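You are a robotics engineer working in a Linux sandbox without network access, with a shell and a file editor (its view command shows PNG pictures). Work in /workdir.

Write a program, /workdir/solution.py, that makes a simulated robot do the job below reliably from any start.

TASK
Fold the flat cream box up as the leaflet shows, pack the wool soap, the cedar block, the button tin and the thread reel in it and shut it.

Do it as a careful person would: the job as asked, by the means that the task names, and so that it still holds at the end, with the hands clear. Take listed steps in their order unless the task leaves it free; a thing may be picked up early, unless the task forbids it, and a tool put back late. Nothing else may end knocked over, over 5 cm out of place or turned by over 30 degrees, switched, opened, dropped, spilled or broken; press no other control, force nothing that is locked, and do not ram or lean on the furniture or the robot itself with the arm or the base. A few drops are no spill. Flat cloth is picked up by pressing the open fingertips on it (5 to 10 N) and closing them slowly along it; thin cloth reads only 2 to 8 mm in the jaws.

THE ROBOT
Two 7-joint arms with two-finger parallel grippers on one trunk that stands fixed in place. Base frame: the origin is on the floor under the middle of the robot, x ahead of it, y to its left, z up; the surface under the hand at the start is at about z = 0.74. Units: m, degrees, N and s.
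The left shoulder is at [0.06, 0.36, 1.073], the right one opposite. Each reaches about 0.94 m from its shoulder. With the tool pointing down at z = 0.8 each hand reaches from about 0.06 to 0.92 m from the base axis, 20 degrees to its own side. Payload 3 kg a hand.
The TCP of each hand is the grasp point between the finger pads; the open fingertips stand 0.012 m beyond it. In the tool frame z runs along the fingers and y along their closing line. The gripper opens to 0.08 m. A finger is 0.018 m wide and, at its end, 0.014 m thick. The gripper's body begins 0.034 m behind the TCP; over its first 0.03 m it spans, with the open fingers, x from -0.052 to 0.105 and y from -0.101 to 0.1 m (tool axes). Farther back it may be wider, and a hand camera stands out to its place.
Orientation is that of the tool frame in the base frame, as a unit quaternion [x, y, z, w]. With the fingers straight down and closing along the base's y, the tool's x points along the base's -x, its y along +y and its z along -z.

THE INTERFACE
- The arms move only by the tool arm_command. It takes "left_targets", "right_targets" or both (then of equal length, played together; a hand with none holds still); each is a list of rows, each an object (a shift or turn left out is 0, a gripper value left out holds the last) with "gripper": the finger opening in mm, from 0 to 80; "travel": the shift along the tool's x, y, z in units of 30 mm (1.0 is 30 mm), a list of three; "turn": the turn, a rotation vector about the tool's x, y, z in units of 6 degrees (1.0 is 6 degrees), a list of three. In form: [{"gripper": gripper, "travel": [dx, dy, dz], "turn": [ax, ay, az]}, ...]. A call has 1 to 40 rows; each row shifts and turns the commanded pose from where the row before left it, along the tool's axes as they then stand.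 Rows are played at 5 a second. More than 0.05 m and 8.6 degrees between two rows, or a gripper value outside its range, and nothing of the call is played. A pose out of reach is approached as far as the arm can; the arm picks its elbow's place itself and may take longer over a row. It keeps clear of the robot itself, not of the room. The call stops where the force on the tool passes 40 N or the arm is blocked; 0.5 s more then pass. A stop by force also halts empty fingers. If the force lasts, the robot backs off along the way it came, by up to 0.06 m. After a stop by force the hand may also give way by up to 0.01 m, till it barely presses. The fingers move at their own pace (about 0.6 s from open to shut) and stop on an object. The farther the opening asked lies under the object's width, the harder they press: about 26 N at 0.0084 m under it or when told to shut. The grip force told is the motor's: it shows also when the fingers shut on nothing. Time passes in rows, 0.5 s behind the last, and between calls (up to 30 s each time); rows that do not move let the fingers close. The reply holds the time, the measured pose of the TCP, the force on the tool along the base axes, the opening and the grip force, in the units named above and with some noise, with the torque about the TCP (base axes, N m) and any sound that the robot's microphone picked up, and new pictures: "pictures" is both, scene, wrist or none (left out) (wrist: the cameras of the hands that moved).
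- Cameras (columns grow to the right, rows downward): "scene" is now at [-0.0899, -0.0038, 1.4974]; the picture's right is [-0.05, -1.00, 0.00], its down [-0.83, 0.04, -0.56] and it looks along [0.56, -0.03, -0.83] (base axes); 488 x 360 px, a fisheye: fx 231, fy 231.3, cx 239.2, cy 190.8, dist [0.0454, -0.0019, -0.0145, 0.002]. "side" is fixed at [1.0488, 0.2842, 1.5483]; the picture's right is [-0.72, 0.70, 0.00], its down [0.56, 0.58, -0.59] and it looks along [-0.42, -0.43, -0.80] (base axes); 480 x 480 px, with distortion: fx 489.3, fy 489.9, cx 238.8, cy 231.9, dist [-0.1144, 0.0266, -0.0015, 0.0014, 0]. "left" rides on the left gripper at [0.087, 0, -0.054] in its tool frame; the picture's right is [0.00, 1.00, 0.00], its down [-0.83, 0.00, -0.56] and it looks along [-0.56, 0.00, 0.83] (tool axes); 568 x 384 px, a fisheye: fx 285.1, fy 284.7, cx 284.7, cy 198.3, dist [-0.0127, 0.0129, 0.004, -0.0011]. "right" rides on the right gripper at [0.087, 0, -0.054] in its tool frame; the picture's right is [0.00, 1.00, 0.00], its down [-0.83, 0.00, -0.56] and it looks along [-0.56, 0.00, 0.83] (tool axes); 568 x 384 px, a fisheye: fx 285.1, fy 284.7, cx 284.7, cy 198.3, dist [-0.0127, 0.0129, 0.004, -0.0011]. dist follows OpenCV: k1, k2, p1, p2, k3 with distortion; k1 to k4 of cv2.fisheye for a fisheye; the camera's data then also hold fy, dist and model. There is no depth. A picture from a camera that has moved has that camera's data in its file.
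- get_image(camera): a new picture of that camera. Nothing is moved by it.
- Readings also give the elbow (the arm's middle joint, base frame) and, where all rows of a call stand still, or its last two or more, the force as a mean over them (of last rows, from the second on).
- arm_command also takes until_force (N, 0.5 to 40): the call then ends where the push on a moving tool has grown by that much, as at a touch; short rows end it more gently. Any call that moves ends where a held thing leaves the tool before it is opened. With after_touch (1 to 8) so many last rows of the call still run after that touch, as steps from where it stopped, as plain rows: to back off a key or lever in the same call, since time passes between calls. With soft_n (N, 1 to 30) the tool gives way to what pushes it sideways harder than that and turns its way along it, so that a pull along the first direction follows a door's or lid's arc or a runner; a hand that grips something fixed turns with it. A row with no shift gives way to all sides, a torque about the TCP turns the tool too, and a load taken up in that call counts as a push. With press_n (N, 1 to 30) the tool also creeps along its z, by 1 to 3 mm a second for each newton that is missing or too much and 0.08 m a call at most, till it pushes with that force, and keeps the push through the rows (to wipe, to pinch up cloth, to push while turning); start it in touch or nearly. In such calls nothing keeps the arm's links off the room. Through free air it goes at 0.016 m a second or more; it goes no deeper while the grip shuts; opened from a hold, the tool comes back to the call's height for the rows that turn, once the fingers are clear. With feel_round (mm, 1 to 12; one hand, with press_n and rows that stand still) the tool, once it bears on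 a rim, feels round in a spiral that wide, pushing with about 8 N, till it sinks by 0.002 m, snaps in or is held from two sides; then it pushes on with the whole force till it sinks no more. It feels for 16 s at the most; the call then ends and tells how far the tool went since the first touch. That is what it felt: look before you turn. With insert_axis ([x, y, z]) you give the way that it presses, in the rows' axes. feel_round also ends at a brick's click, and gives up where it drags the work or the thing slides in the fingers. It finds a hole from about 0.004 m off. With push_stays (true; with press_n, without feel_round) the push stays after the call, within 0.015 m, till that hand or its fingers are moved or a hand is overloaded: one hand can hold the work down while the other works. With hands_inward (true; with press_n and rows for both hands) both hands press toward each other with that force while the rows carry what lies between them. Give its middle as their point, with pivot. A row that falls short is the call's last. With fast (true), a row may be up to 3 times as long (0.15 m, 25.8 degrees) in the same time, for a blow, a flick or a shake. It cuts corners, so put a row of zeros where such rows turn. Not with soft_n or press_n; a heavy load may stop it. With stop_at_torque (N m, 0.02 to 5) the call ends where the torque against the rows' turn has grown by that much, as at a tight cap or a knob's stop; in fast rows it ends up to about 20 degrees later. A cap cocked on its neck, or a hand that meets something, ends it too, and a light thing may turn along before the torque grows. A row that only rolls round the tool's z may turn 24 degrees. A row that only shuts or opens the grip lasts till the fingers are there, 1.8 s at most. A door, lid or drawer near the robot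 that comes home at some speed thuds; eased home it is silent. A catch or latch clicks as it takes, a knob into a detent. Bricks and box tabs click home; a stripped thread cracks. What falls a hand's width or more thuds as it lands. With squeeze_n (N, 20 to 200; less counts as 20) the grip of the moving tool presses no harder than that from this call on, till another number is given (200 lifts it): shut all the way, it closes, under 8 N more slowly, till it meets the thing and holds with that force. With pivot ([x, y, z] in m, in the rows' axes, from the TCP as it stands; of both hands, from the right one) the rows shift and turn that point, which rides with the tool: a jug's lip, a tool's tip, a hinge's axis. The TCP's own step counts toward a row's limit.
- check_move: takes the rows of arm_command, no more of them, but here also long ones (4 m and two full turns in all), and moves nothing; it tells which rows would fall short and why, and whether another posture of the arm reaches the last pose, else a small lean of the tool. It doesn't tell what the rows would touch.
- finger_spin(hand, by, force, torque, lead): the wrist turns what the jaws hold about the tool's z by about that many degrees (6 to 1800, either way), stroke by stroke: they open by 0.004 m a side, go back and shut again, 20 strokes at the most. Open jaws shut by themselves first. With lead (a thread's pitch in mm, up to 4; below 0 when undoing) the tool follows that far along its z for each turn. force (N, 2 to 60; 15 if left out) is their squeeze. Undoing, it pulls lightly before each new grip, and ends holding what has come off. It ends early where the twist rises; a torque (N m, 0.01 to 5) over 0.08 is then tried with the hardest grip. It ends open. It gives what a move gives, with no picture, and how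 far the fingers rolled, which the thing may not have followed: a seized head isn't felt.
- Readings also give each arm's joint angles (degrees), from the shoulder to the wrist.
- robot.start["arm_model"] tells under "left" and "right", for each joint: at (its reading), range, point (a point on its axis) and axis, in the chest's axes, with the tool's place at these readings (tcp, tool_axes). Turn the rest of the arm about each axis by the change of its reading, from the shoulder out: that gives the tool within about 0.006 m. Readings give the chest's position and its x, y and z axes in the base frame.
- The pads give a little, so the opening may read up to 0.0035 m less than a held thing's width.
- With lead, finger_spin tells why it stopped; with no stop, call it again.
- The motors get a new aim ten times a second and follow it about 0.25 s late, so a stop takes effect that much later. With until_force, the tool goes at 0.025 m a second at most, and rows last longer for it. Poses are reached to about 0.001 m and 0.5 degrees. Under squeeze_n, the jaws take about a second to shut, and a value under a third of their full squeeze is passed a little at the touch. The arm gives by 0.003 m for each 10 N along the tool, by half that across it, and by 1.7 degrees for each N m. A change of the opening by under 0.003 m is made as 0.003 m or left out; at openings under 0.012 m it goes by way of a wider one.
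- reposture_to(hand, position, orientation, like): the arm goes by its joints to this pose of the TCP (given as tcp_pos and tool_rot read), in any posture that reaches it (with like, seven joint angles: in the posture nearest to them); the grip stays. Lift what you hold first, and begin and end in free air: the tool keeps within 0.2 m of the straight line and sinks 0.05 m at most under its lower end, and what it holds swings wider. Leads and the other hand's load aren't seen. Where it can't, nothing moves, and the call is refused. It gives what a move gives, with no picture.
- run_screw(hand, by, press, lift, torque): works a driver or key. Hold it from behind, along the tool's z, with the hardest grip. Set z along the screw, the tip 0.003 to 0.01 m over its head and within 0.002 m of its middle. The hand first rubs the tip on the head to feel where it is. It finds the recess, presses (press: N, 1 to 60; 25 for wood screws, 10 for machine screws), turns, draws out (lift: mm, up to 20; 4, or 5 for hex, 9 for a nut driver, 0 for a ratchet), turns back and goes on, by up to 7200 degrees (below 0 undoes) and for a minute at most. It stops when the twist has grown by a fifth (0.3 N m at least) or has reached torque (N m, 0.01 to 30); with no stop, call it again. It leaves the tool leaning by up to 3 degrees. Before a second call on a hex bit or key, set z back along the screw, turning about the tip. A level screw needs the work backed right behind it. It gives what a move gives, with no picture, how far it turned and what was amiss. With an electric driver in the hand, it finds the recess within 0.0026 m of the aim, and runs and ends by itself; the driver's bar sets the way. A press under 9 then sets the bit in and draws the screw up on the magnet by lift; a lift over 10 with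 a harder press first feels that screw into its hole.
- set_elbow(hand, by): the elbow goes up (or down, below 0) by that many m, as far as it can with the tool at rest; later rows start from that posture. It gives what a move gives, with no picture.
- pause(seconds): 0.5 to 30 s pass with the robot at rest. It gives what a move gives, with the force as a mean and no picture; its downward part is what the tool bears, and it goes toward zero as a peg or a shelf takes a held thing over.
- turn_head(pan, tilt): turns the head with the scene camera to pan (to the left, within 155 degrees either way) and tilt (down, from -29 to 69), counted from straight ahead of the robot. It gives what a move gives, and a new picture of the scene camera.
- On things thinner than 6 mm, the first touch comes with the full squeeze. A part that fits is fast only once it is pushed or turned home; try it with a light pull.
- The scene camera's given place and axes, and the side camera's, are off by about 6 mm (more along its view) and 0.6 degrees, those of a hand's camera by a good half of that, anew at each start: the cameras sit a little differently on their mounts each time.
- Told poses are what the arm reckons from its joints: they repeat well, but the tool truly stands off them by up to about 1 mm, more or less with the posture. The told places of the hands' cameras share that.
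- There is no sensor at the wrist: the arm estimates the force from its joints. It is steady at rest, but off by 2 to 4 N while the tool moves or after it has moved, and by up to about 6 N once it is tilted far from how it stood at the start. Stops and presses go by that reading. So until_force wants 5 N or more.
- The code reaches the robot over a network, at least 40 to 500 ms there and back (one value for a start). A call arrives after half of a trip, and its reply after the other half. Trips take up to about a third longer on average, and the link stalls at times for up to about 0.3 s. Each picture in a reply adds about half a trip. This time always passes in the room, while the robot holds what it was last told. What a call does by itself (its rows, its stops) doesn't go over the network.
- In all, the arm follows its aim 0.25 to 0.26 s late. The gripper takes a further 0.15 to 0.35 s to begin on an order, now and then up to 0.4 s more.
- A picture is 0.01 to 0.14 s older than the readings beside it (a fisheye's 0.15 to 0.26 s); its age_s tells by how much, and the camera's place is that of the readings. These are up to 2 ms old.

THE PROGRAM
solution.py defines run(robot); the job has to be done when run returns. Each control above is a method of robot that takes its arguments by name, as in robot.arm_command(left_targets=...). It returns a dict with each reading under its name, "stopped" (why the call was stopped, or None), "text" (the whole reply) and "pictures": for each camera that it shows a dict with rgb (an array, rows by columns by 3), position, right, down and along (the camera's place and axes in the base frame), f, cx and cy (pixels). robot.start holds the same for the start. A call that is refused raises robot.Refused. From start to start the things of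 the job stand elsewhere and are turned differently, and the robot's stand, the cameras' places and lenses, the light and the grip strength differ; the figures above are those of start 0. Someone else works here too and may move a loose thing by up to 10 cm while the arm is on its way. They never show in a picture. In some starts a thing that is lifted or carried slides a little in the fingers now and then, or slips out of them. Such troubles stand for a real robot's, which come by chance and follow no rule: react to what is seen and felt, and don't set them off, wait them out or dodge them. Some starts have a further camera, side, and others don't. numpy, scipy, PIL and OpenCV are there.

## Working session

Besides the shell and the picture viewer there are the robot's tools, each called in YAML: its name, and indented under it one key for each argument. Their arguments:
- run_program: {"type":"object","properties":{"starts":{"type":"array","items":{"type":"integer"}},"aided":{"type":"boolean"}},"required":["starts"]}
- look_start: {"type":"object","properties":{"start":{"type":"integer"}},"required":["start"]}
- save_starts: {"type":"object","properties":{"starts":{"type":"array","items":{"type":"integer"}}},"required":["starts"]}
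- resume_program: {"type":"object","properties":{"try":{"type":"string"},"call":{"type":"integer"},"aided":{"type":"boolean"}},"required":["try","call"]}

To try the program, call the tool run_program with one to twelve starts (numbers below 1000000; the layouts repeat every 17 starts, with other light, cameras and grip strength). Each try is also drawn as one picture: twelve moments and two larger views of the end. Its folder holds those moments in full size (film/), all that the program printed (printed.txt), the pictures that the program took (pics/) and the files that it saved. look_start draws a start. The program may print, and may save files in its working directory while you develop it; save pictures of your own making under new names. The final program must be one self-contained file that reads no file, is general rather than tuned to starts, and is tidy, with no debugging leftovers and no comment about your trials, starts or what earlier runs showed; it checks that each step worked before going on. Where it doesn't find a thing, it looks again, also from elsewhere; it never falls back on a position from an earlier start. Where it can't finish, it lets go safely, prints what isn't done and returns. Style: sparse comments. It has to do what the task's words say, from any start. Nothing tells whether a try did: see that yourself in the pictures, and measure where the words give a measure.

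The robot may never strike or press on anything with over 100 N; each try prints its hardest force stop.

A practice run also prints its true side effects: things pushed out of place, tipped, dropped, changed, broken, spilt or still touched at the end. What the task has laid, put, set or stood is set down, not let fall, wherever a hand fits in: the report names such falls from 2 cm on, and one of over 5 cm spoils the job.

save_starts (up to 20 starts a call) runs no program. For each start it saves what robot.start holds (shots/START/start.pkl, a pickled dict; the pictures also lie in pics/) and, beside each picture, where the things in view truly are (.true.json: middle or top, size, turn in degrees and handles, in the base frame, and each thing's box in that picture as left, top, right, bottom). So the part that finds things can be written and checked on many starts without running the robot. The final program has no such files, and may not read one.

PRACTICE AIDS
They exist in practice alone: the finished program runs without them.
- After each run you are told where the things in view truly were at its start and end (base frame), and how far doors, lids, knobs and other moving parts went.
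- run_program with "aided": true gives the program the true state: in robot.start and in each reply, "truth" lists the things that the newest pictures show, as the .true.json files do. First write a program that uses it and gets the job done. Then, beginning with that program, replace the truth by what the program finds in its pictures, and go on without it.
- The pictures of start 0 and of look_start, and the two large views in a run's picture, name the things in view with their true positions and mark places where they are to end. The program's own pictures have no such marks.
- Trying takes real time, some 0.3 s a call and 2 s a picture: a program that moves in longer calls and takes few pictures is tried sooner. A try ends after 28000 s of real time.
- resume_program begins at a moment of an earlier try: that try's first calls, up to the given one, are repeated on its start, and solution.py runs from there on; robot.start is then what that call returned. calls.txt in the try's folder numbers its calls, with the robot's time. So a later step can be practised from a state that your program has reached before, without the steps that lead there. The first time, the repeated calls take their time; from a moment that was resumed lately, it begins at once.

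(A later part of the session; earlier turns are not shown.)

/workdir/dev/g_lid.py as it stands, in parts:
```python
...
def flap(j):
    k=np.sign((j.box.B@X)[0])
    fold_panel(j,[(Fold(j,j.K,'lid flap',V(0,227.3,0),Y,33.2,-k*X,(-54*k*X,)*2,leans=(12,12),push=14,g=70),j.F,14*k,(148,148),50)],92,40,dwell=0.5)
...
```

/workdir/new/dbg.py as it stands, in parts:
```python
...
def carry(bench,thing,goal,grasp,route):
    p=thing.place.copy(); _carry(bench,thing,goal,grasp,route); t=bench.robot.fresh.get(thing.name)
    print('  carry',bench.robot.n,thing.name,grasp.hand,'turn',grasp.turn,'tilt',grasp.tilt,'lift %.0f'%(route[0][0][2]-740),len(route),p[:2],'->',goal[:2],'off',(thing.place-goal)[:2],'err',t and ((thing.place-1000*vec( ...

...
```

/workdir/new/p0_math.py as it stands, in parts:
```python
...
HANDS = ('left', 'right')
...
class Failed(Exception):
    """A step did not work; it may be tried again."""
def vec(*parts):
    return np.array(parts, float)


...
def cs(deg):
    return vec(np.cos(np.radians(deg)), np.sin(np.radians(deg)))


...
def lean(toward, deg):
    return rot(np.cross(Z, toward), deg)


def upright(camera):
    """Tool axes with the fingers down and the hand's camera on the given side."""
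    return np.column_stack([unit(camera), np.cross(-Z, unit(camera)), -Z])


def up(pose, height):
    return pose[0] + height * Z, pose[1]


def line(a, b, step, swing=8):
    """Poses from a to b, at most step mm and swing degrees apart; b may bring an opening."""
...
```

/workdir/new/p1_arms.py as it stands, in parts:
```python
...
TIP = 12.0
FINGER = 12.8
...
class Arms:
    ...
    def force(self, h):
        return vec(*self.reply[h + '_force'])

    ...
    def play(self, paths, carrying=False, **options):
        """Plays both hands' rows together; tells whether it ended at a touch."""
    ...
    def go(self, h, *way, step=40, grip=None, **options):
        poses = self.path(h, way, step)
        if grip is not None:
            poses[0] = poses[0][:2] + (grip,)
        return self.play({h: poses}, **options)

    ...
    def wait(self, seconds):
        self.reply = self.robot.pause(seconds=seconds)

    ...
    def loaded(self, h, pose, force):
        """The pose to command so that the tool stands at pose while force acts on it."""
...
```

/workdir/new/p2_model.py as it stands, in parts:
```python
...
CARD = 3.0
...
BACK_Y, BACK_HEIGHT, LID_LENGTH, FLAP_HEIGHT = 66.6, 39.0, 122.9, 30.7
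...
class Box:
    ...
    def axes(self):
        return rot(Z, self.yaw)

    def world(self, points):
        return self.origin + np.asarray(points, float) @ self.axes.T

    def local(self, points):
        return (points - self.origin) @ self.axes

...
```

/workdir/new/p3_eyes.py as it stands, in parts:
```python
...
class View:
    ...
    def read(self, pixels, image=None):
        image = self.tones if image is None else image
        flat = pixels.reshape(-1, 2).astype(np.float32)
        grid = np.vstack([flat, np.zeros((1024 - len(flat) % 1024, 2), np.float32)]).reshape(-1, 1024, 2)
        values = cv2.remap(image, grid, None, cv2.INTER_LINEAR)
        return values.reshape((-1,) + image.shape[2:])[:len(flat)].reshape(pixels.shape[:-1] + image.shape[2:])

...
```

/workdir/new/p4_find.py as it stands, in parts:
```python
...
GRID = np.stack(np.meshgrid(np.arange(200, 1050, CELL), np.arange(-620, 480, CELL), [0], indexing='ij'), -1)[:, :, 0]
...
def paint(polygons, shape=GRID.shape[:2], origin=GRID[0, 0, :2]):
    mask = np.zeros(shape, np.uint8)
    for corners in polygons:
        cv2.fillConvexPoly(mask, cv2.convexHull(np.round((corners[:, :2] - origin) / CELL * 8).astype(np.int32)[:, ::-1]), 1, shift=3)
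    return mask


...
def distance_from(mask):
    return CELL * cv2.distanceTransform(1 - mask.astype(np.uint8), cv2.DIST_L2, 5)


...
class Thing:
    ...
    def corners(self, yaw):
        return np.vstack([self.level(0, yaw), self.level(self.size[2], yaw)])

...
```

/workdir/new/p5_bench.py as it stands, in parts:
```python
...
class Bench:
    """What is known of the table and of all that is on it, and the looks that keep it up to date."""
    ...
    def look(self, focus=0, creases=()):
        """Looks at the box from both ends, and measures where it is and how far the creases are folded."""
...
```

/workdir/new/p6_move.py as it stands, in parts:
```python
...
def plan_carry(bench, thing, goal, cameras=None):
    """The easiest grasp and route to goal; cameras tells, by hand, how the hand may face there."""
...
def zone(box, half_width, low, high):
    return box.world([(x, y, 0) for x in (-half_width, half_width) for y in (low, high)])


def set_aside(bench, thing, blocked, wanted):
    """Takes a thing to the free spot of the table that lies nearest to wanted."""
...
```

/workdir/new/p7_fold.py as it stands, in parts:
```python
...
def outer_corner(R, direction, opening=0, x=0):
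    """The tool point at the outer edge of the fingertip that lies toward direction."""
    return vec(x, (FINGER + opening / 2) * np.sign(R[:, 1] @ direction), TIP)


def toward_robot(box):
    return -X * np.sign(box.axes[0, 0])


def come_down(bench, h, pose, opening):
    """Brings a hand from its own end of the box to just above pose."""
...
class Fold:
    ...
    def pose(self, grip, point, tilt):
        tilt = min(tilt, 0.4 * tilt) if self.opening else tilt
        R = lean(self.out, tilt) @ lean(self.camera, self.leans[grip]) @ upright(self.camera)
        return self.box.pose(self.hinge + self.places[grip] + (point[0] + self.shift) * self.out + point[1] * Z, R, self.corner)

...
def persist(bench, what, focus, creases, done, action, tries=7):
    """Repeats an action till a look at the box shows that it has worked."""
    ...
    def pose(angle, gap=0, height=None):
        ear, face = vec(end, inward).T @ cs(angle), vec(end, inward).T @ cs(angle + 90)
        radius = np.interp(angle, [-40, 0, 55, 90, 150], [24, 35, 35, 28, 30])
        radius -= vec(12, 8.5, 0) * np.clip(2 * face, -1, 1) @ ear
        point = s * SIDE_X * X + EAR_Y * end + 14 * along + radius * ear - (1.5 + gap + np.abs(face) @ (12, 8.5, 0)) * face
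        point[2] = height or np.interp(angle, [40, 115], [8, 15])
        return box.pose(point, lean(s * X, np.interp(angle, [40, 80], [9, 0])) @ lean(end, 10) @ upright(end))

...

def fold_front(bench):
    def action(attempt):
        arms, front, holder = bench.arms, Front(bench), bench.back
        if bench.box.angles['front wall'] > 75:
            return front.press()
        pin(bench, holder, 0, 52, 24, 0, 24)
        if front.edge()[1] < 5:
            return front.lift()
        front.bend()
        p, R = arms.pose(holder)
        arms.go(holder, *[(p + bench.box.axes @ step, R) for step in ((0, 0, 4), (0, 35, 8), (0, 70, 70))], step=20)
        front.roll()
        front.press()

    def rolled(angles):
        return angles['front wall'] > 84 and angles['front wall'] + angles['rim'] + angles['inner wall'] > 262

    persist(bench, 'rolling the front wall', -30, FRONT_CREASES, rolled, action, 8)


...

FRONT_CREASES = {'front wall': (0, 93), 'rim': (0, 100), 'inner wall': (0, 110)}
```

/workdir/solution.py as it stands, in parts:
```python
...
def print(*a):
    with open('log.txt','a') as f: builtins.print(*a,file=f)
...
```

View /workdir/start0/pics/000_scene.png

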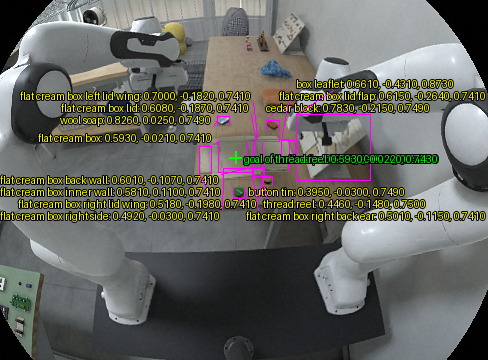

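```bash
cd /workdir && ls; ls runs | tail -15; tail -5 runs/089_start9/calls.txt | cut -c1-200; cat runs/089_start9/log.txt | cut -c1-200; ls runs/082_start0; cat runs/082_start0/printed.txt | tail -40 | cut -c1-220
```

```text
__pycache__
dev
new
pics
runs
shots
solution.py
start0
view
078_start0
079_start0
080_start0
081_start0
082_start0
083_start0
083_start9
084_start11
084_start15
084_start4
085_start9
086_start9
087_start9
088_start9
089_start9
160 314.8 s arm_command
161 316.8 s arm_command
162 318.8 s arm_command
163 319.0 s get_image
164 319.3 s get_image
  look 79 ag=0.88 at [575.3  13.8 740.2] 178.8 err [ 1.3 -1.2] -0.2
   lift 2.8 shift 1.0
   STOP 90 stopped in row 5 (left hand): the force on the tool passed its limit at 40 N (the readings are from after the 
folding the right side: stopped in row 5 (left hand): the force on the tool passed its limit at 40 N (the readings are from after the stop); the commanded pose is now the measured one
  look 95 ag=0.88 at [582.3  12.3 740.2] 177.6 err [ 1.3 -0.7] -0.4 Rside=21(13) Rbe=-4(0) Rfe=-3(0)
  look 108 ag=0.88 at [583.6  12.3 740.2] 177.3 err [ 1.6 -0.7] 0.3 Rside=89(90) Rbe=-26(-26) Rfe=-26(-26)
   lift 3.7 shift 0.6
  look 126 ag=0.85 at [583.2  11.3 740.2] 177.0 err [ 0.2 -1.7] 0.0 Lside=87 Lbe=-12(-13) Lfe=-14(-13)
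## fold_sides call 126 t 225.4
  look 144 ag=0.81 at [583.8  11.1 740.2] 177.0 err [ 0.8 -0.9] 0.0 Rside=82(83) Rbe=89(88) Lside=81 Lbe=90(88)
  look 164 ag=0.79 at [583.9  11.1 740.2] 177.0 err [ 0.9 -0.9] -0.0 Rside=90 Rfe=91(90) Lside=87(87) Lfe=93(92)
## fold_ears call 164 t 318.8
calls.txt
film
film.png
log.txt
pics
printed.txt
solution.py
```

```bash
cd /workdir && sed -n 1,32p runs/089_start9/trace.txt | cut -c1-190; cd new && ./bld 089 164 dbg_front fold_front
```

```text
77 116 fly<look L[0.3 -100.2 173.3] lag[0.3 -0.2 0.3] F[0 0 -1] g80 R[0.6 100.2 172.6] lag[0.6 0.2 -0.4] F[-1 0 1] g80
80 119 come_down<pin R[-14.4 42.8 61 ] lag[-0.4 0.2 0.1] F[0 1 0] g80
81 121 come_down<pin R[-15 42.6 13.7] lag[-1 0 -0.2] F[0 0 -0] g80
82 123 pin<action R[-13.8 42.4 5.9] lag[-3.4 0.2 11.5] F[3 3 24] g80
83 126 come_down<feel_edge L[135.5 -3.7 57.9] lag[-0.7 0.5 0.3] F[1 -1 1] g0 r F[2 3 25]
84 129 come_down<feel_edge L[136 -3.3 10.5] lag[-0.2 0.9 -0.1] F[-1 -1 0] g0 r F[2 3 25]
85 130 feel_edge<lift L[135.8 -3.7 3 ] lag[-0.5 0.5 1.5] F[0 -1 5] g0 r F[2 3 24]
86 132 feel_edge<lift L[133.2 -4 3.1] lag[3 0.5 1 ] F[9 -1 8] g0 r F[1 2 23]
87 133 feel_edge<lift L[133.2 -4 3.1] lag[3.4 0.6 0.7] F[9 -1 6] g0 r F[1 2 24]
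88 135 lift<action L[123.6 -4.8 23.6] lag[2.8 -0.1 -1.6] F[9 -3 0] g0 r F[-1 1 23]
89 136 lift<action L[139.4 -33.7 16 ] lag[0.1 0.8 -0.7] F[1 0 0] g0 r F[0 2 24]
90 138 push_over<action L[132.2 -34.8 3.2] lag[0 0 0] F[1 0 -0] g3
91 139 ease_off<persist L[131.4 -35 6.6] lag[-0.8 -0.2 -0.6] F[0 0 0] g0 R[-19.8 42.3 21.6] lag[-4.5 0.3 11.3] F[0 1 1] g80
92 141 fly<look L[132.2 -35.2 137.4] lag[0 -0.5 -1.3] F[0 0 0] g0 R[-19.1 42.4 149.4] lag[-3.8 0.3 10.6] F[0 1 -1] g80
93 143 fly<look L[0.3 -99.6 172.8] lag[0.4 0.4 -0.2] F[-1 0 -1] g80 R[-3.7 100.3 183.6] lag[-3.6 0.3 10.6] F[0 0 1] g80
96 147 come_down<pin R[-15 42.4 61.5] lag[-0.9 -0.1 0.6] F[-1 1 1] g80
97 150 come_down<pin R[-14.7 41.8 14.3] lag[-0.6 -0.7 0.4] F[1 1 1] g80
98 151 pin<action R[-13.9 42 6.1] lag[-3.5 -0.2 11.7] F[1 3 24] g80
99 154 come_down<push_over L[135.8 -34.8 58.9] lag[-0.5 -0.3 0.2] F[-1 0 0] g0 r F[2 3 25]
100 157 come_down<push_over L[135.7 -34.8 11.9] lag[-0.6 -0.3 0.2] F[0 0 2] g0 r F[1 3 24]
101 162 push_over<action L[69.3 -34.4 19.5] lag[0.8 0.1 6.9] F[11 -2 16] g0 r F[-3 2 22]
103 175 push_over<action L[124 -35.6 57.3] lag[-0.6 -1.1 -0.4] F[0 -1 -0] g0 r F[-2 3 23]
104 176 ease_off<persist L[123.4 -36.3 61.7] lag[-0.7 -0.7 0.4] F[0 0 0] g0 R[-15.1 41.9 9.5] lag[0.2 -0.2 -0.5] F[1 1 2] g80
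105 178 fly<look L[123.5 -36.3 138.8] lag[-0.6 -0.7 0.1] F[0 -1 0] g0 R[-14.1 42.2 139 ] lag[1.2 0 0.2] F[0 0 2] g80
106 180 fly<look L[-0.8 -101.6 173.7] lag[-0.7 -1.5 0.7] F[0 0 0] g80 R[1.5 100.2 172.9] lag[1.6 0.2 -0.1] F[0 -1 0] g80
109 184 come_down<pin L[13.9 -41.6 60.6] lag[-0.1 1 -0.3] F[0 0 1] g80
110 186 come_down<pin L[13.6 -43.2 13.8] lag[-0.4 -0.6 -0.1] F[0 0 0] g80
111 188 pin<action L[14.3 -43.1 5.9] lag[-0.7 -0.6 10.4] F[6 -1 24] g80
112 190 come_down<feel_edge l F[6 -2 23] R[-137.7 3.8 59.6] lag[-1.4 -0.4 2 ] F[0 0 0] g0
113 193 come_down<feel_edge l F[6 -1 24] R[-136.5 4.1 11.2] lag[-0.1 0 0.6] F[0 0 0] g0
114 195 feel_edge<lift l F[6 -1 23] R[-136.4 4.5 3.1] lag[-0.3 0.3 1.9] F[0 0 4] g0
115 196 feel_edge<lift l F[6 -1 23] R[-133 4.3 3.2] lag[-3 0.6 2.6] F[-4 2 4] g0
```

resume_program:
  try: "089"
  call: 164
  aided: true

```text
refused: try: one of 081_start0, 082_start0, 083_start0, 083_start9, 084_start15, 084_start4, 084_start11, 085_start9, 086_start9, 087_start9, 088_start9, 089_start9
```

resume_program:
  try: "089_start9"
  call: 164
  aided: true

```text
start 9: the program ran to its end; ended at 426 s after 71 calls; force stops 1, the hardest at 40 N; side effects: none; picture: runs/090_start9/film.png
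truly, at the start (base frame, m): flat cream box middle [0.631, -0.127, 0.741], turned 159.0 degrees; wool soap middle [0.77, -0.28, 0.749], turned 99.0 degrees; flat cream box inside top [0.631, -0.128, 0.743], turned 159.0 degrees; cedar block middle [0.855, -0.137, 0.749], turned 16.0 degrees; button tin middle [0.407, -0.063, 0.749], turned 78.0 degrees; thread reel middle [0.393, -0.203, 0.75], turned 90.0 degrees; box leaflet middle [0.619, -0.488, 0.873], turned -172.0 degrees; flat cream box lid flap middle [0.545, -0.355, 0.741], turned to 0.0 degrees (shut 90.0, open 0.0); flat cream box lid middle [0.572, -0.283, 0.741], turned to -0.0 degrees (shut 90.0, open 0.0); flat cream box right lid wing middle [0.486, -0.253, 0.741], turned to 0.0 degrees (shut 90.0, open 0.0); flat cream box right front ear middle [0.568, -0.009, 0.741], turned to -0.0 degrees (shut 90.0, open 0.0); flat cream box left lid wing middle [0.657, -0.318, 0.741], turned to 0.0 degrees (shut 90.0, open 0.0); flat cream box inner wall middle [0.678, -0.003, 0.741], turned to 0.0 degrees (shut 90.0, open 0.0); flat cream box back wall middle [0.601, -0.207, 0.741], turned to -0.0 degrees (shut 90.0, open 0.0); flat cream box wall top middle [0.67, -0.024, 0.741], turned to -0.0 degrees (shut 90.0, open 0.0); flat cream box right back ear middle [0.507, -0.171, 0.741], turned to 0.0 degrees (shut 90.0, open 0.0)
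truly, at the end (base frame, m): flat cream box middle [0.584, 0.012, 0.742], turned 177.0 degrees; wool soap middle [0.77, -0.28, 0.749], turned 99.0 degrees; flat cream box inside top [0.584, 0.01, 0.743], turned 177.0 degrees; cedar block middle [0.855, -0.137, 0.749], turned 16.0 degrees; button tin middle [0.38, -0.063, 0.749], turned 78.0 degrees; thread reel middle [0.383, -0.203, 0.75], turned 90.0 degrees; flat cream box wall top middle [0.587, 0.075, 0.781], turned to 80.8 degrees (shut 90.0, open 0.0); flat cream box left back ear middle [0.641, -0.055, 0.761], turned to 88.2 degrees (shut 90.0, open 0.0); flat cream box front wall middle [0.588, 0.078, 0.761], turned to 89.3 degrees (shut 90.0, open 0.0); flat cream box right back ear middle [0.522, -0.049, 0.761], turned to 87.7 degrees (shut 90.0, open 0.0); flat cream box inner wall middle [0.587, 0.071, 0.762], turned to 98.0 degrees (shut 90.0, open 0.0); flat cream box back wall middle [0.58, -0.074, 0.742], turned to -0.0 degrees (shut 90.0, open 0.0); flat cream box left front ear middle [0.645, 0.072, 0.762], turned to 89.5 degrees (shut 90.0, open 0.0); flat cream box right front ear middle [0.53, 0.078, 0.761], turned to 89.5 degrees (shut 90.0, open 0.0); flat cream box left side middle [0.666, 0.008, 0.761], turned to 88.3 degrees (shut 90.0, open 0.0); flat cream box right side middle [0.503, 0.016, 0.761], turned to 90.5 degrees (shut 90.0, open 0.0)
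truly, parts that move: flat cream box lid flap turns from 90 (shut) to 0 (open) degrees: 0 at the start, 0 to 0.1 on the way, 0.1 at the end; flat cream box lid turns from 90 (shut) to 0 (open) degrees: -0 at the start, -0 to -0 on the way, -0 at the end; flat cream box right lid wing turns from 90 (shut) to 0 (open) degrees: 0 at the start, 0 to 0.1 on the way, 0.1 at the end; flat cream box right front ear turns from 90 (shut) to 0 (open) degrees: -0 at the start, -52.2 to 158 on the way, 89.5 at the end; flat cream box left lid wing turns from 90 (shut) to 0 (open) degrees: 0 at the start, 0 to 0.1 on the way, 0.1 at the end; flat cream box inner wall turns from 90 (shut) to 0 (open) degrees: 0 at the start, 0 to 108.3 on the way, 98 at the end; flat cream box back wall turns from 90 (shut) to 0 (open) degrees: -0 at the start, -0.2 to 0.4 on the way, -0 at the end; flat cream box wall top turns from 90 (shut) to 0 (open) degrees: -0 at the start, -0 to 98.7 on the way, 80.8 at the end
```

```bash
cd /workdir/new && ./lg; cat ../runs/090_start9/trace.txt | cut -c1-150
```

```text
=== runs/090_start9
## dbg_front call 165 t 320.7
  look 168 ag=0.80 at [583.9  11.4 740.2] 177.0 err [ 0.9 -0.6] -0.0
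   front shift 3.0
  look 189 ag=0.80 at [584.4  12.  740.2] 177.2 err [ 0.4 -1. ] 0.2 front=12(11) rim=-1(0) inner=-1(0)
   NOTE 230 heard: click, click
  look 235 ag=0.75 at [585.   11.  740.2] 177.1 err [ 1. -1.] 0.1 front=89(89) rim=92(81) inner=100(98)
## fold_front call 235 t 424.7
15:48:20
166 322 fly<look L[0.2 -130.1 172.8] lag[0.2 -0.1 -0.2] F[1 0 0] g80 R[0.2 70.3 172.9] lag[0.2 0.2 -0.1] F[0 2 1] g80
169 325 come_down<pin R[-0.2 65.2 116.1] lag[-0.3 0.5 -0.1] F[0 1 0] g0
170 326 come_down<pin R[1 45.1 61.1] lag[0.9 0.4 -0.2] F[0 1 0] g0
171 329 come_down<pin R[-0.6 44.5 15 ] lag[-0.7 -0.1 0.7] F[1 2 2] g0
172 331 pin<action R[0.4 44.5 6.4] lag[-1.4 -0.2 9.3] F[4 5 22] g0
173 332 pin<action R[0.3 44.4 6.4] lag[-1.5 -0.3 9.3] F[4 4 21] g0
174 333 come_down<lift L[0.7 -155.9 152.7] lag[0.6 0.4 0.2] F[1 0 1] g44 r F[3 3 21]
175 335 come_down<lift L[-0.1 -182.6 132.5] lag[-0.1 0.2 0.4] F[0 0 1] g44 r F[3 3 21]
176 336 come_down<lift L[0.6 -209.3 111.4] lag[0.6 0 -0.4] F[0 0 -0] g44 r F[3 4 21]
177 338 come_down<lift L[0.5 -189 57.2] lag[0.5 0.3 0.4] F[0 -1 0] g44 r F[3 3 22]
178 340 come_down<lift L[0.3 -190 10.1] lag[0.4 -0.7 0.3] F[-1 -1 2] g44 r F[3 3 21]
179 342 lift<action L[0.7 -189.7 0.7] lag[0.5 -0.3 0.1] F[0 -1 1] g44 r F[2 3 21]
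180 343 lift<action L[0.3 -186.6 1.1] lag[-0.1 -2.9 0.3] F[-1 -7 0] g43 r F[2 3 21]
181 344 lift<action L[0.7 -181.8 25.1] lag[0.4 -0.7 0.2] F[-2 -2 -2] g43 r F[2 4 21]
182 346 lift<action L[0.7 -167.9 45.8] lag[0.4 0 0.5] F[-2 -2 -1] g43 r F[3 4 21]
183 347 lift<action L[1.2 -163.9 49.9] lag[0.8 -0.4 -0.7] F[-2 -3 -1] g44 r F[3 3 21]
184 348 lift<action L[0.6 -190.4 44.4] lag[0.6 -0.7 1.2] F[0 0 1] g44 r F[3 4 22]
185 348 ease_off<persist L[1 -190.4 48.2] lag[0.4 0 -0.2] F[-1 0 -1] g44 R[-0.1 44.4 10.3] lag[-0.1 0.1 -0.1] F[1 1 1] g0
186 350 fly<look L[0.9 -190.7 137.8] lag[0.2 -0.3 -0.2] F[0 0 0] g44 R[-1.3 44 139.1] lag[-1.3 -0.3 0.1] F[1 0 1] g0
187 354 fly<look L[0 -130 172.7] lag[0 0 -0.3] F[0 -1 -0] g80 R[-1.4 69 173.2] lag[-1.5 -1 0.2] F[0 1 0] g80
190 358 come_down<pin R[0.1 66.1 116.4] lag[0 1.3 0.2] F[0 1 1] g0
191 359 come_down<pin R[0.9 45.3 60.9] lag[0.8 0.5 -0.3] F[1 0 0] g0
192 362 come_down<pin R[0 45.2 14.5] lag[-0.1 0.5 0.3] F[0 0 1] g0
193 363 pin<action R[1.1 45.1 6.2] lag[-0.7 0.4 9.1] F[3 2 21] g0
194 364 pin<action R[1 45.1 6.2] lag[-0.8 0.4 9.1] F[3 2 21] g0
195 366 come_down<bend L[0.6 -156.2 155.8] lag[0.8 -0.4 0.2] F[-1 0 1] g44 r F[4 3 22]
196 367 come_down<bend L[0.6 -182.9 138.6] lag[0.7 -0.5 0.1] F[0 0 0] g44 r F[3 2 21]
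197 369 come_down<bend L[0.1 -209 121.4] lag[0.1 -0.1 0 ] F[0 0 0] g44 r F[3 2 22]
198 370 come_down<bend L[0.4 -189.2 66.8] lag[0.5 -0.3 0.4] F[1 0 1] g44 r F[2 1 21]
199 373 come_down<bend L[0.5 -189.1 19.8] lag[0.5 -0.2 0.4] F[0 -1 0] g44 r F[2 2 21]
200 374 bend<action L[-0.3 -181.1 26 ] lag[-0.5 -2 0.8] F[0 -4 1] g43 r F[1 1 20]
201 375 bend<action L[-0.3 -178.1 32.1] lag[-0.6 -1.9 0.1] F[-1 -3 -0] g43 r F[2 1 21]
202 377 bend<action L[-0.2 -166.5 47 ] lag[-0.1 -3 2.1] F[0 -8 4] g42 r F[1 1 21]
203 378 bend<action L[-0.5 -151.6 55.9] lag[-0.5 -2.7 3.2] F[2 -5 6] g43 r F[1 2 21]
204 380 bend<action L[-0.8 -137.8 60.8] lag[-0.7 -2 1.7] F[-3 -4 1] g43 r F[1 2 21]
205 382 bend<action L[-0.8 -121.9 64.9] lag[-0.8 -0.5 1.8] F[0 -3 3] g43 r F[1 2 21]
206 383 bend<action L[-0.5 -106 65.6] lag[-0.5 -0.9 2.3] F[0 -3 3] g44 r F[1 2 21]
207 385 bend<action L[-0.5 -90.1 64 ] lag[-0.5 0.2 2.2] F[-1 -2 4] g44 r F[1 2 21]
208 386 bend<action L[-0.5 -83.1 61.6] lag[-0.4 0 2.7] F[-1 -1 4] g44 r F[1 2 21]
209 387 action<persist R[-0.1 90.1 30.3] lag[-0.2 1 0.5] F[-1 0 0] g0
210 389 action<persist R[-0.1 115.7 76.9] lag[-0.2 0.4 0.6] F[0 0 0] g0
211 390 roll<action L[-0.7 -71.7 55.6] lag[-0.7 -0.2 1.6] F[1 -1 3] g41
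212 392 roll<action L[-0.5 -65.2 49 ] lag[-0.5 0.2 2 ] F[0 0 5] g38
213 393 roll<action L[-0.7 -62 43.3] lag[-0.7 -0.5 2.3] F[1 -2 6] g38
214 394 roll<action L[-0.6 -60.1 35.9] lag[-0.6 -1.2 2.9] F[1 -2 8] g33
215 395 roll<action L[-0.9 -57.2 30.8] lag[-0.8 0.3 4.8] F[0 -2 8] g30
216 396 roll<action L[-0.5 -55.4 23 ] lag[-0.4 0.5 4 ] F[-1 0 7] g27
217 398 roll<action L[-0.5 -55.7 14.8] lag[-0.5 0.2 1.8] F[0 -1 4] g29
218 399 roll<action L[-0.1 -55.5 10.1] lag[-0.1 0.4 2.1] F[0 1 4] g29
219 401 roll<action L[-0.1 -58.4 9.7] lag[-0.1 -0.5 1.7] F[-1 1 4] g23
220 402 roll<action L[0 -60.5 9.4] lag[0 -0.6 1.4] F[0 0 4] g18
221 404 roll<action L[-0.1 -62.8 9 ] lag[-0.1 -0.9 1 ] F[1 -1 4] g11
222 406 roll<action L[-0.1 -62.9 8.8] lag[-0.1 -0.5 0.8] F[1 0 4] g9
223 407 roll<action L[0 -62.9 8.7] lag[0 -0.5 0.7] F[1 1 1] g25
224 408 roll<action L[-0.2 -55.3 8.1] lag[-0.2 -0.4 0.1] F[0 1 0] g60
225 410 roll<action L[-0.5 -55.6 44.1] lag[-0.5 -0.7 0.7] F[-1 0 -0] g60
226 411 roll<action L[-0.3 -55.3 70.8] lag[-0.3 -0.4 0.8] F[0 -1 0] g60
227 413 come_down<press L[-0.2 -63.5 102.1] lag[-0.2 -0.4 1.1] F[0 1 1] g0
228 416 come_down<press L[0.1 -63.1 53.6] lag[0.1 -0.1 -0.4] F[-1 0 2] g0
229 418 press<action L[-0.2 -63.3 43.9] lag[-0.5 -0.1 0.7] F[0 1 1] g0
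230 419 press<action L[-0.2 -63 43.1] lag[-0.6 0.3 2.6] F[2 0 7] g0
231 420 ease_off<persist L[0 -63.3 47.4] lag[0.1 -0.3 0.3] F[0 -1 -0] g0 R[-1.7 116.9 80.5] lag[-1.2 1.1 0.1] F[0 1 1] g0
232 421 fly<look L[0 -62.5 138 ] lag[0.2 0.5 0 ] F[1 0 1] g0 R[-1.3 116.4 138.9] lag[-0.7 0.7 -0.1] F[-1 0 0] g0
233 425 fly<look L[0.2 -129.9 172.5] lag[0.2 0.1 -0.5] F[0 0 0] g80 R[-1.3 70.5 172.9] lag[-1.4 0.5 -0.1] F[1 2 0] g80
```

```bash
cd /workdir && ls dev view | head -120; grep -n "def pack" -A32 runs/082_start0/solution.py | cut -c1-230; tail -12 runs/082_start0/solution.py | cut -c1-200
```

```text
dev:
cam.py
e1.py
e2.py
e3.py
e4.py
e5.py
e6.py
f1.py
f2.py
f3.py
f4.py
f5.py
g_core.py
g_fold.py
g_front.py
g_lid.py
g_one.py
lay.py
layouts.py
lg
lgs
lib0.py
lib1.py
m.py
m2.py
m3.py
m4.py
m5.py
m6.py
m7.py
mk
mont.py
old_core.py
old_one.py
x1.py
x2.py

view:
a.png
all_left0.png
all_left1.png
all_right0.png
all_right1.png
all_scene0.png
all_scene1.png
all_side0.png
all_side1.png
b.png
l1.png
l2.png
m.png
s0_left.png
s0_right.png
s0_scene.png
s0_side.png
    for l in (88,92,96,100):
        b.go(h,down(l),step=0.003,pictures='wrist'); j.log(h,'l=%d'%l)
    b.rep=b.r.pause(seconds=10)
    b.go(h,down(92,71),down(80,74),step=0.002,pictures='both'); j.log(h,'eased')
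    b.go(h,up(b.aim[h],0.08),step=0.008,pictures='both'); j.log(h,'left')
    j.withdraw(); b.rep=b.r.pause(seconds=20)
def run(robot):
    j=Job(robot); b=j.b
    try:
        j.look(); back_wall(j); shut(j)
    except Abort: pass
    show(robot.get_image(camera='side'))
```

```bash
cd /workdir && grep -ln "pack" dev/*.py runs/*/solution.py | head; grep -n "pack\|slot" dev/g_*.py dev/f*.py dev/m*.py dev/e*.py | head -20; python3 -c "
from PIL import Image
import glob
im=Image.open('start0/pics/000_right.png'); print(im.size)
"; ls view/l1.png view/l2.png
```

```text
runs/083_start0/solution.py
runs/083_start9/solution.py
runs/084_start11/solution.py
runs/084_start15/solution.py
runs/084_start4/solution.py
runs/085_start9/solution.py
runs/086_start9/solution.py
runs/087_start9/solution.py
runs/088_start9/solution.py
runs/089_start9/solution.py
(568, 384)
view/l1.png
view/l2.png
```

View /workdir/view/l1.png

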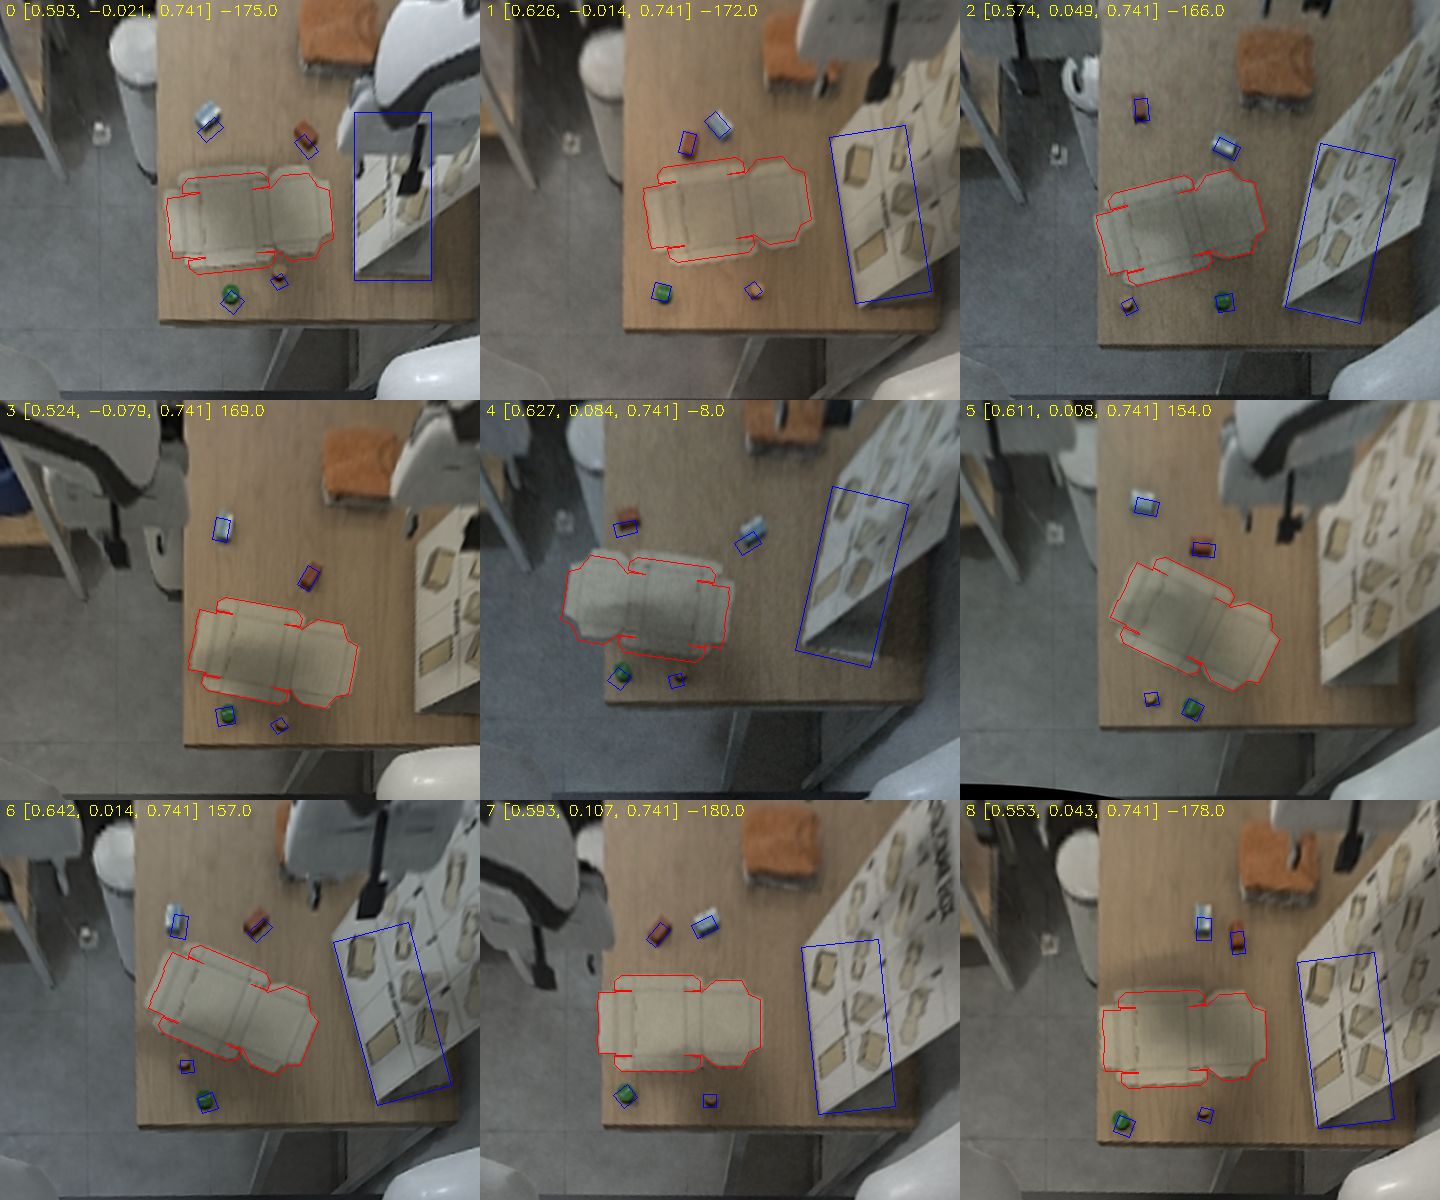

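```bash
cd /workdir && ls pics | head; ls runs | head -8; for r in runs/00[1-6]*; do echo $r $(ls $r/pics 2>/dev/null| wc -l); done; grep -il leaflet dev/*.py
```

```text
002_start0
003_start0
004_start0
005_start0
006_start0
007_start0
008_start0
009_start0
runs/002_start0 30
runs/003_start0 18
runs/004_start0 18
runs/005_start0 20
runs/006_start0 8
```

```bash
cd /workdir && ls runs/002_start0/pics | head -40 | tr '\n' ' '; python3 - <<'E'
from PIL import Image
import glob
fs=sorted(glob.glob('runs/002_start0/pics/*right.png'))
print(fs)
W=Image.new('RGB',(284*4,192*((len(fs)+3)//4)))
for i,f in enumerate(fs): W.paste(Image.open(f).resize((284,192)),(284*(i%4),192*(i//4)))
W.save('view/a.png')
E
```

```text
000_left.json 000_left.png 000_right.json 000_right.png 000_scene.json 000_scene.png 000_side.json 000_side.png 002_right.json 002_right.png 003_right.json 003_right.png 005_right.json 005_right.png 006_right.json 006_right.png 007_right.json 007_right.png 008_right.json 008_right.png 011_right.json 011_right.png 012_right.json 012_right.png 014_right.json 014_right.png 015_right.json 015_right.png 015_scene.json 015_scene.png ['runs/002_start0/pics/000_right.png', 'runs/002_start0/pics/002_right.png', 'runs/002_start0/pics/003_right.png', 'runs/002_start0/pics/005_right.png', 'runs/002_start0/pics/006_right.png', 'runs/002_start0/pics/007_right.png', 'runs/002_start0/pics/008_right.png', 'runs/002_start0/pics/011_right.png', 'runs/002_start0/pics/012_right.png', 'runs/002_start0/pics/014_right.png', 'runs/002_start0/pics/015_right.png']
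```

View /workdir/view/a.png

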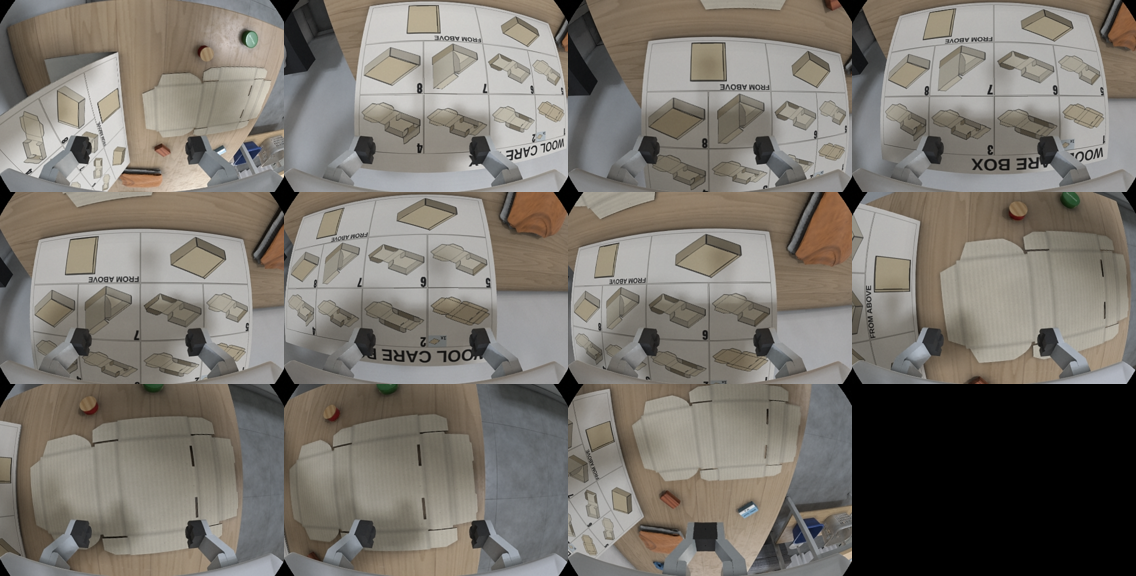

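```bash
cd /workdir && python3 - <<'E'
from PIL import Image
a=Image.open('runs/002_start0/pics/005_right.png').rotate(180).crop((40,20,520,384)).resize((1200,910),Image.LANCZOS)
a.save('view/a.png')
E
```

```text
(no output)
```

View /workdir/view/a.png

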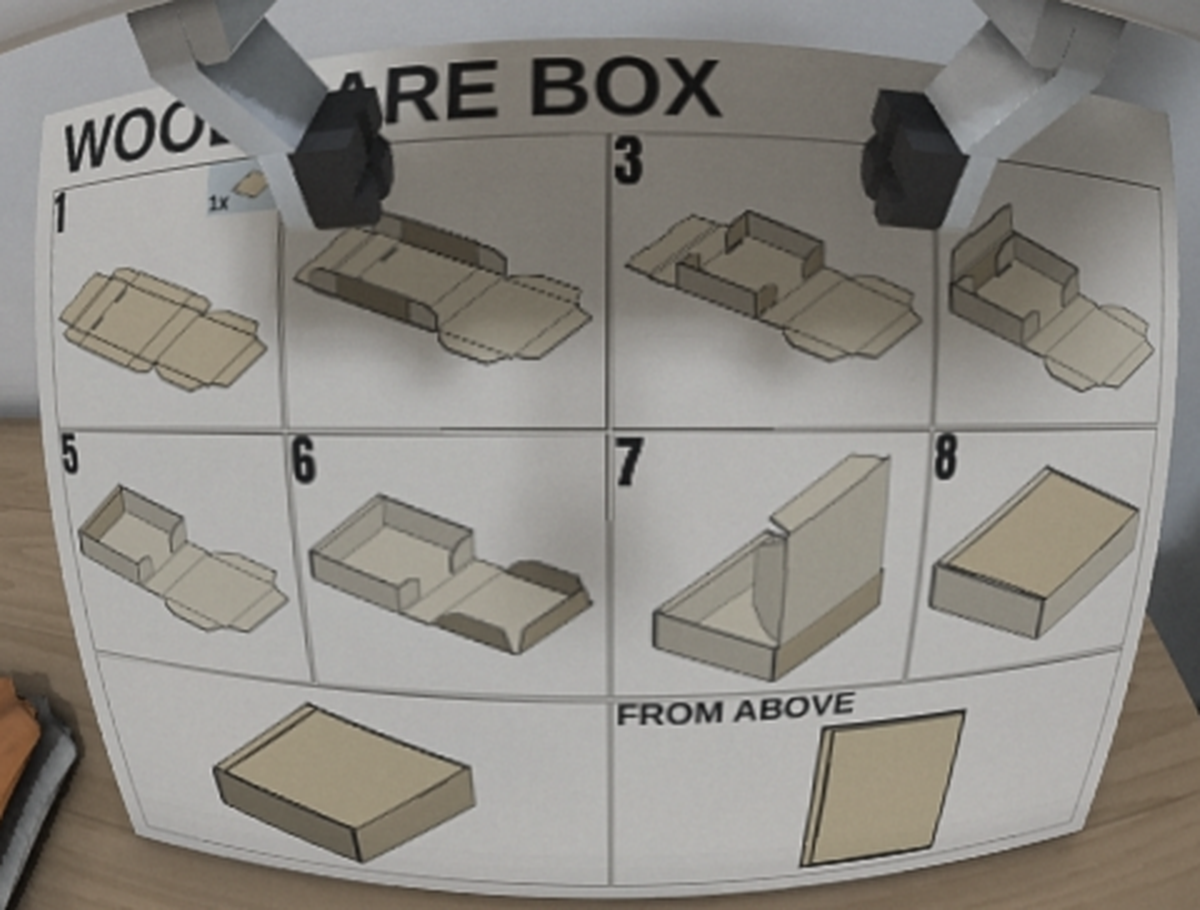

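```bash
cd /workdir/new && cat > p8_shut.py <<'E'


# ---------------------------------------------------------------- packing and shutting

LID_CREASES = {'back wall': (0, 93), 'lid': (0, 96), 'flap': (15, 105)}


def lid_point(back, lid, along_lid, flap=None, along_flap=0):
    """(y, z) of a point on the outer face of the lid, or of its flap."""
    point = vec(BACK_Y, CARD / 2) + 39.8 * cs(back) + along_lid * cs(back + lid)
    if flap is None:
        return point + CARD / 2 * cs(back + lid - 90)
    return point + along_flap * cs(back + lid + flap) + CARD / 2 * cs(back + lid + flap - 90)


class Lid:
    """The back hand works the lid while the front hand holds the box down by its rim."""

    OPENING, TILT = 60, 30

    def __init__(self, bench):
        self.bench, self.arms, self.box = bench, bench.arms, bench.box
        self.hand, self.holder = bench.back, bench.front
        self.R = upright(toward_robot(self.box))
        self.rim = self.box.pose(vec(0, -63.5, 42.7), lean(-Y, 40) @ upright(-Y), vec(8.5, 0, TIP))

    def hold(self):
        come_down(self.bench, self.holder, self.rim, 70)
        self.arms.go(self.holder, self.arms.loaded(self.holder, self.rim, 20 * Z), step=4)
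        if self.arms.force(self.holder)[2] < 8:
            raise Failed('the rim is not under the fingers')

    def on_flap(self, angle, out=0, height=14):
        tilt = np.interp(angle, [0, 25, 90], [15, 12, -32])
        point = vec(BACK_Y, CARD / 2) + 161.5 * cs(angle) + height * cs(90 - tilt) + out * cs(-tilt)
        return self.box.pose(vec(0, *point), lean(Y, tilt) @ self.R)

    def raise_back(self):
        """Swings the lid up by its flap and holds it there till the back wall's crease has set."""
        arms, h, start = self.arms, self.hand, max(self.box.angles['back wall'], 0)
        self.hold()
        come_down(self.bench, h, self.on_flap(start, 6, 24), 44)
        arms.go(h, self.on_flap(start, 6, 16), self.on_flap(start) + (24,), self.on_flap(start) + (0,), step=12)
        arms.go(h, *map(self.on_flap, np.arange(90, start, -4)[::-1]))
        arms.wait(8)
        arms.go(h, *map(self.on_flap, range(86, 49, -4)))
        arms.go(h, self.on_flap(50), grip=50)
        arms.go(h, self.on_flap(50, 0, 70), step=15)

    def behind(self, point, opening, inner=False):
        """The back hand with the outer or inner edge of its forward fingertip at (y, z)."""
        corner = outer_corner(self.R, -Y, opening - 2 * FINGER * inner)
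        return self.box.pose(vec(0, *point), lean(Y, self.TILT) @ self.R, corner) + (opening,)

    def astride(self, lid, back=68):
        """One finger holds the back wall upright, and the other bears on the lid."""
        inner = 90 - lid <= self.TILT
        y = back - (self.OPENING + FINGER * (not inner)) * cs(self.TILT)[0]
        c, s = cs(90 - lid)
        return self.behind((y, 41.3 + (CARD / 2 + (BACK_Y - y) * s) / c), self.OPENING, inner)

    def before(self, point, tilt=26):
        return self.box.pose(vec(0, *point), lean(-Y, tilt) @ upright(-Y), vec(-8.5, 0, TIP))

    def tuck(self, lid, flap, along, ahead):
        return self.before(lid_point(90, lid, 121, flap, along) + (ahead, 0))

    def bring_over(self):
        arms, h = self.arms, self.hand
        self.hold()
        arms.go(h, up(self.behind(lid_point(40, 0, 215), 0), 30), self.behind(lid_point(34, 0, 175), 0))
        arms.go(h, *[self.behind(lid_point(back, 0, 105), 0) for back in (34, 45, 55, 65, 75, 85)], step=20)
        arms.go(h, *[self.behind(lid_point(90, lid, along), self.OPENING)
                     for lid, along in ((5, 105), (15, 100), (25, 95), (35, 88), (45, 80), (54, 74))], step=12)
        arms.go(h, self.astride(58, 71), self.astride(63, 70), step=5)

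    def tuck_in(self):
        """The front hand keeps the flap bent while the lid comes down, till its tip is inside the box."""
        arms, h, holder = self.arms, self.hand, self.holder
        arms.go(holder, up(self.rim, 2), self.before((-85, 58), 40), self.before((-90, 100), 28), step=12)
        arms.go(holder, self.tuck(60, 40, 19, 0),
                *[self.tuck(60, flap, 18, ahead) for flap, ahead in ((55, 0), (70, 0), (85, 1), (95, 2), (100, 3.5))], step=6)
        for lid, lead, along in ((65, 2.5, 17), (70, 3, 16), (74, 3.5, 15), (77, 4, 14), (80, 4.5, 11)):
            arms.play({h: line(arms.aim[h], self.astride(lid + lead), 1.5),
                       holder: line(arms.aim[holder], self.tuck(lid, 100, along, 4), 3)})
        arms.go(holder, self.before((-60, 54)), self.before((-85, 62), 30), step=4)

    def press(self):
        arms, h = self.arms, self.hand
        arms.go(h, self.astride(88), self.astride(93), step=2)
        arms.wait(10)
        arms.go(h, self.astride(90, 71), self.astride(80, 74), step=2)
        arms.go(h, up(arms.aim[h], 80), step=8)


def raise_back_wall(bench):
    persist(bench, 'raising the back wall', 40, {'back wall': (0, 93)}, lambda angles: angles['back wall'] > 38,
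            lambda attempt: Lid(bench).raise_back(), 4)


def is_packed(box, thing):
    x, y, _ = box.local(thing.corners(thing.yaw) + thing.place).T
    return np.abs(x).max() < 71 and -48 < y.min() and y.max() < 59


def pack_thing(bench, thing):
    box = bench.box
    x, y, _ = box.axes.T
    cameras = {bench.front: [-y], bench.back: []} if thing.round else dict.fromkeys(HANDS, (x, -x))
    plan = plan_carry(bench, thing, box.world(thing.slot), cameras)
    if plan:
        return carry(bench, thing, box.world(thing.slot), *plan)
    beside = box.world((np.sign(box.local(thing.place)[0]) * 170, -20, 0))
    blocked = distance_from(paint(box.corners() + [zone(box, 135, -100, 250)]))
    blocked[np.linalg.norm(GRID[..., :2] - thing.place[:2], axis=2) < 30] = 0
    set_aside(bench, thing, blocked, beside)


def pack(bench):
    for _ in range(20):
        left = [thing for thing in bench.things if not is_packed(bench.box, thing)]
        if not left:
            return
        try:
            pack_thing(bench, left[0])
        except Failed as trouble:
            print('packing the %s: %s' % (left[0].name, trouble))
        bench.look(40)
    raise Failed('the %s is not in the box' % left[0].name)


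def shut(bench):
    def action(attempt):
        lid = Lid(bench)
        lid.bring_over()
        lid.tuck_in()
        lid.press()

    def closed(angles):
        return angles['back wall'] > 80 and angles['back wall'] + angles['lid'] > 175 and angles['flap'] > 72

    persist(bench, 'shutting the lid', 0, LID_CREASES, closed, action, 1)
E
python3 - <<'E'
s=open('p7_fold.py').read()
s=s.replace("\n\nFRONT_CREASES = {'front wall': (0, 93), 'rim': (0, 100), 'inner wall': (0, 110)}","")
s=s.replace("""def fold_front(bench):
    def action""","""def fold_front(bench):
    def action""").replace("""    persist(bench, 'rolling the front wall', -30, FRONT_CREASES, rolled, action, 8)""","""    creases = {'front wall': (0, 93), 'rim': (0, 100), 'inner wall': (0, 110)}
    persist(bench, 'rolling the front wall', -30, creases, rolled, action, 8)""")
open('p7_fold.py','w').write(s.rstrip('\n')+'\n')
E
cat > extra.py <<'E'
def dbg_on(b): SPLIT[0]=0; PICS[0]=None
STAGES=[Bench.survey,arrange,fold_sides,fold_ears,fold_front,fold_wings,fold_flap,raise_back_wall,pack,shut]
E
./bld 090 235 fold_wings
```

```text
(no output)
```

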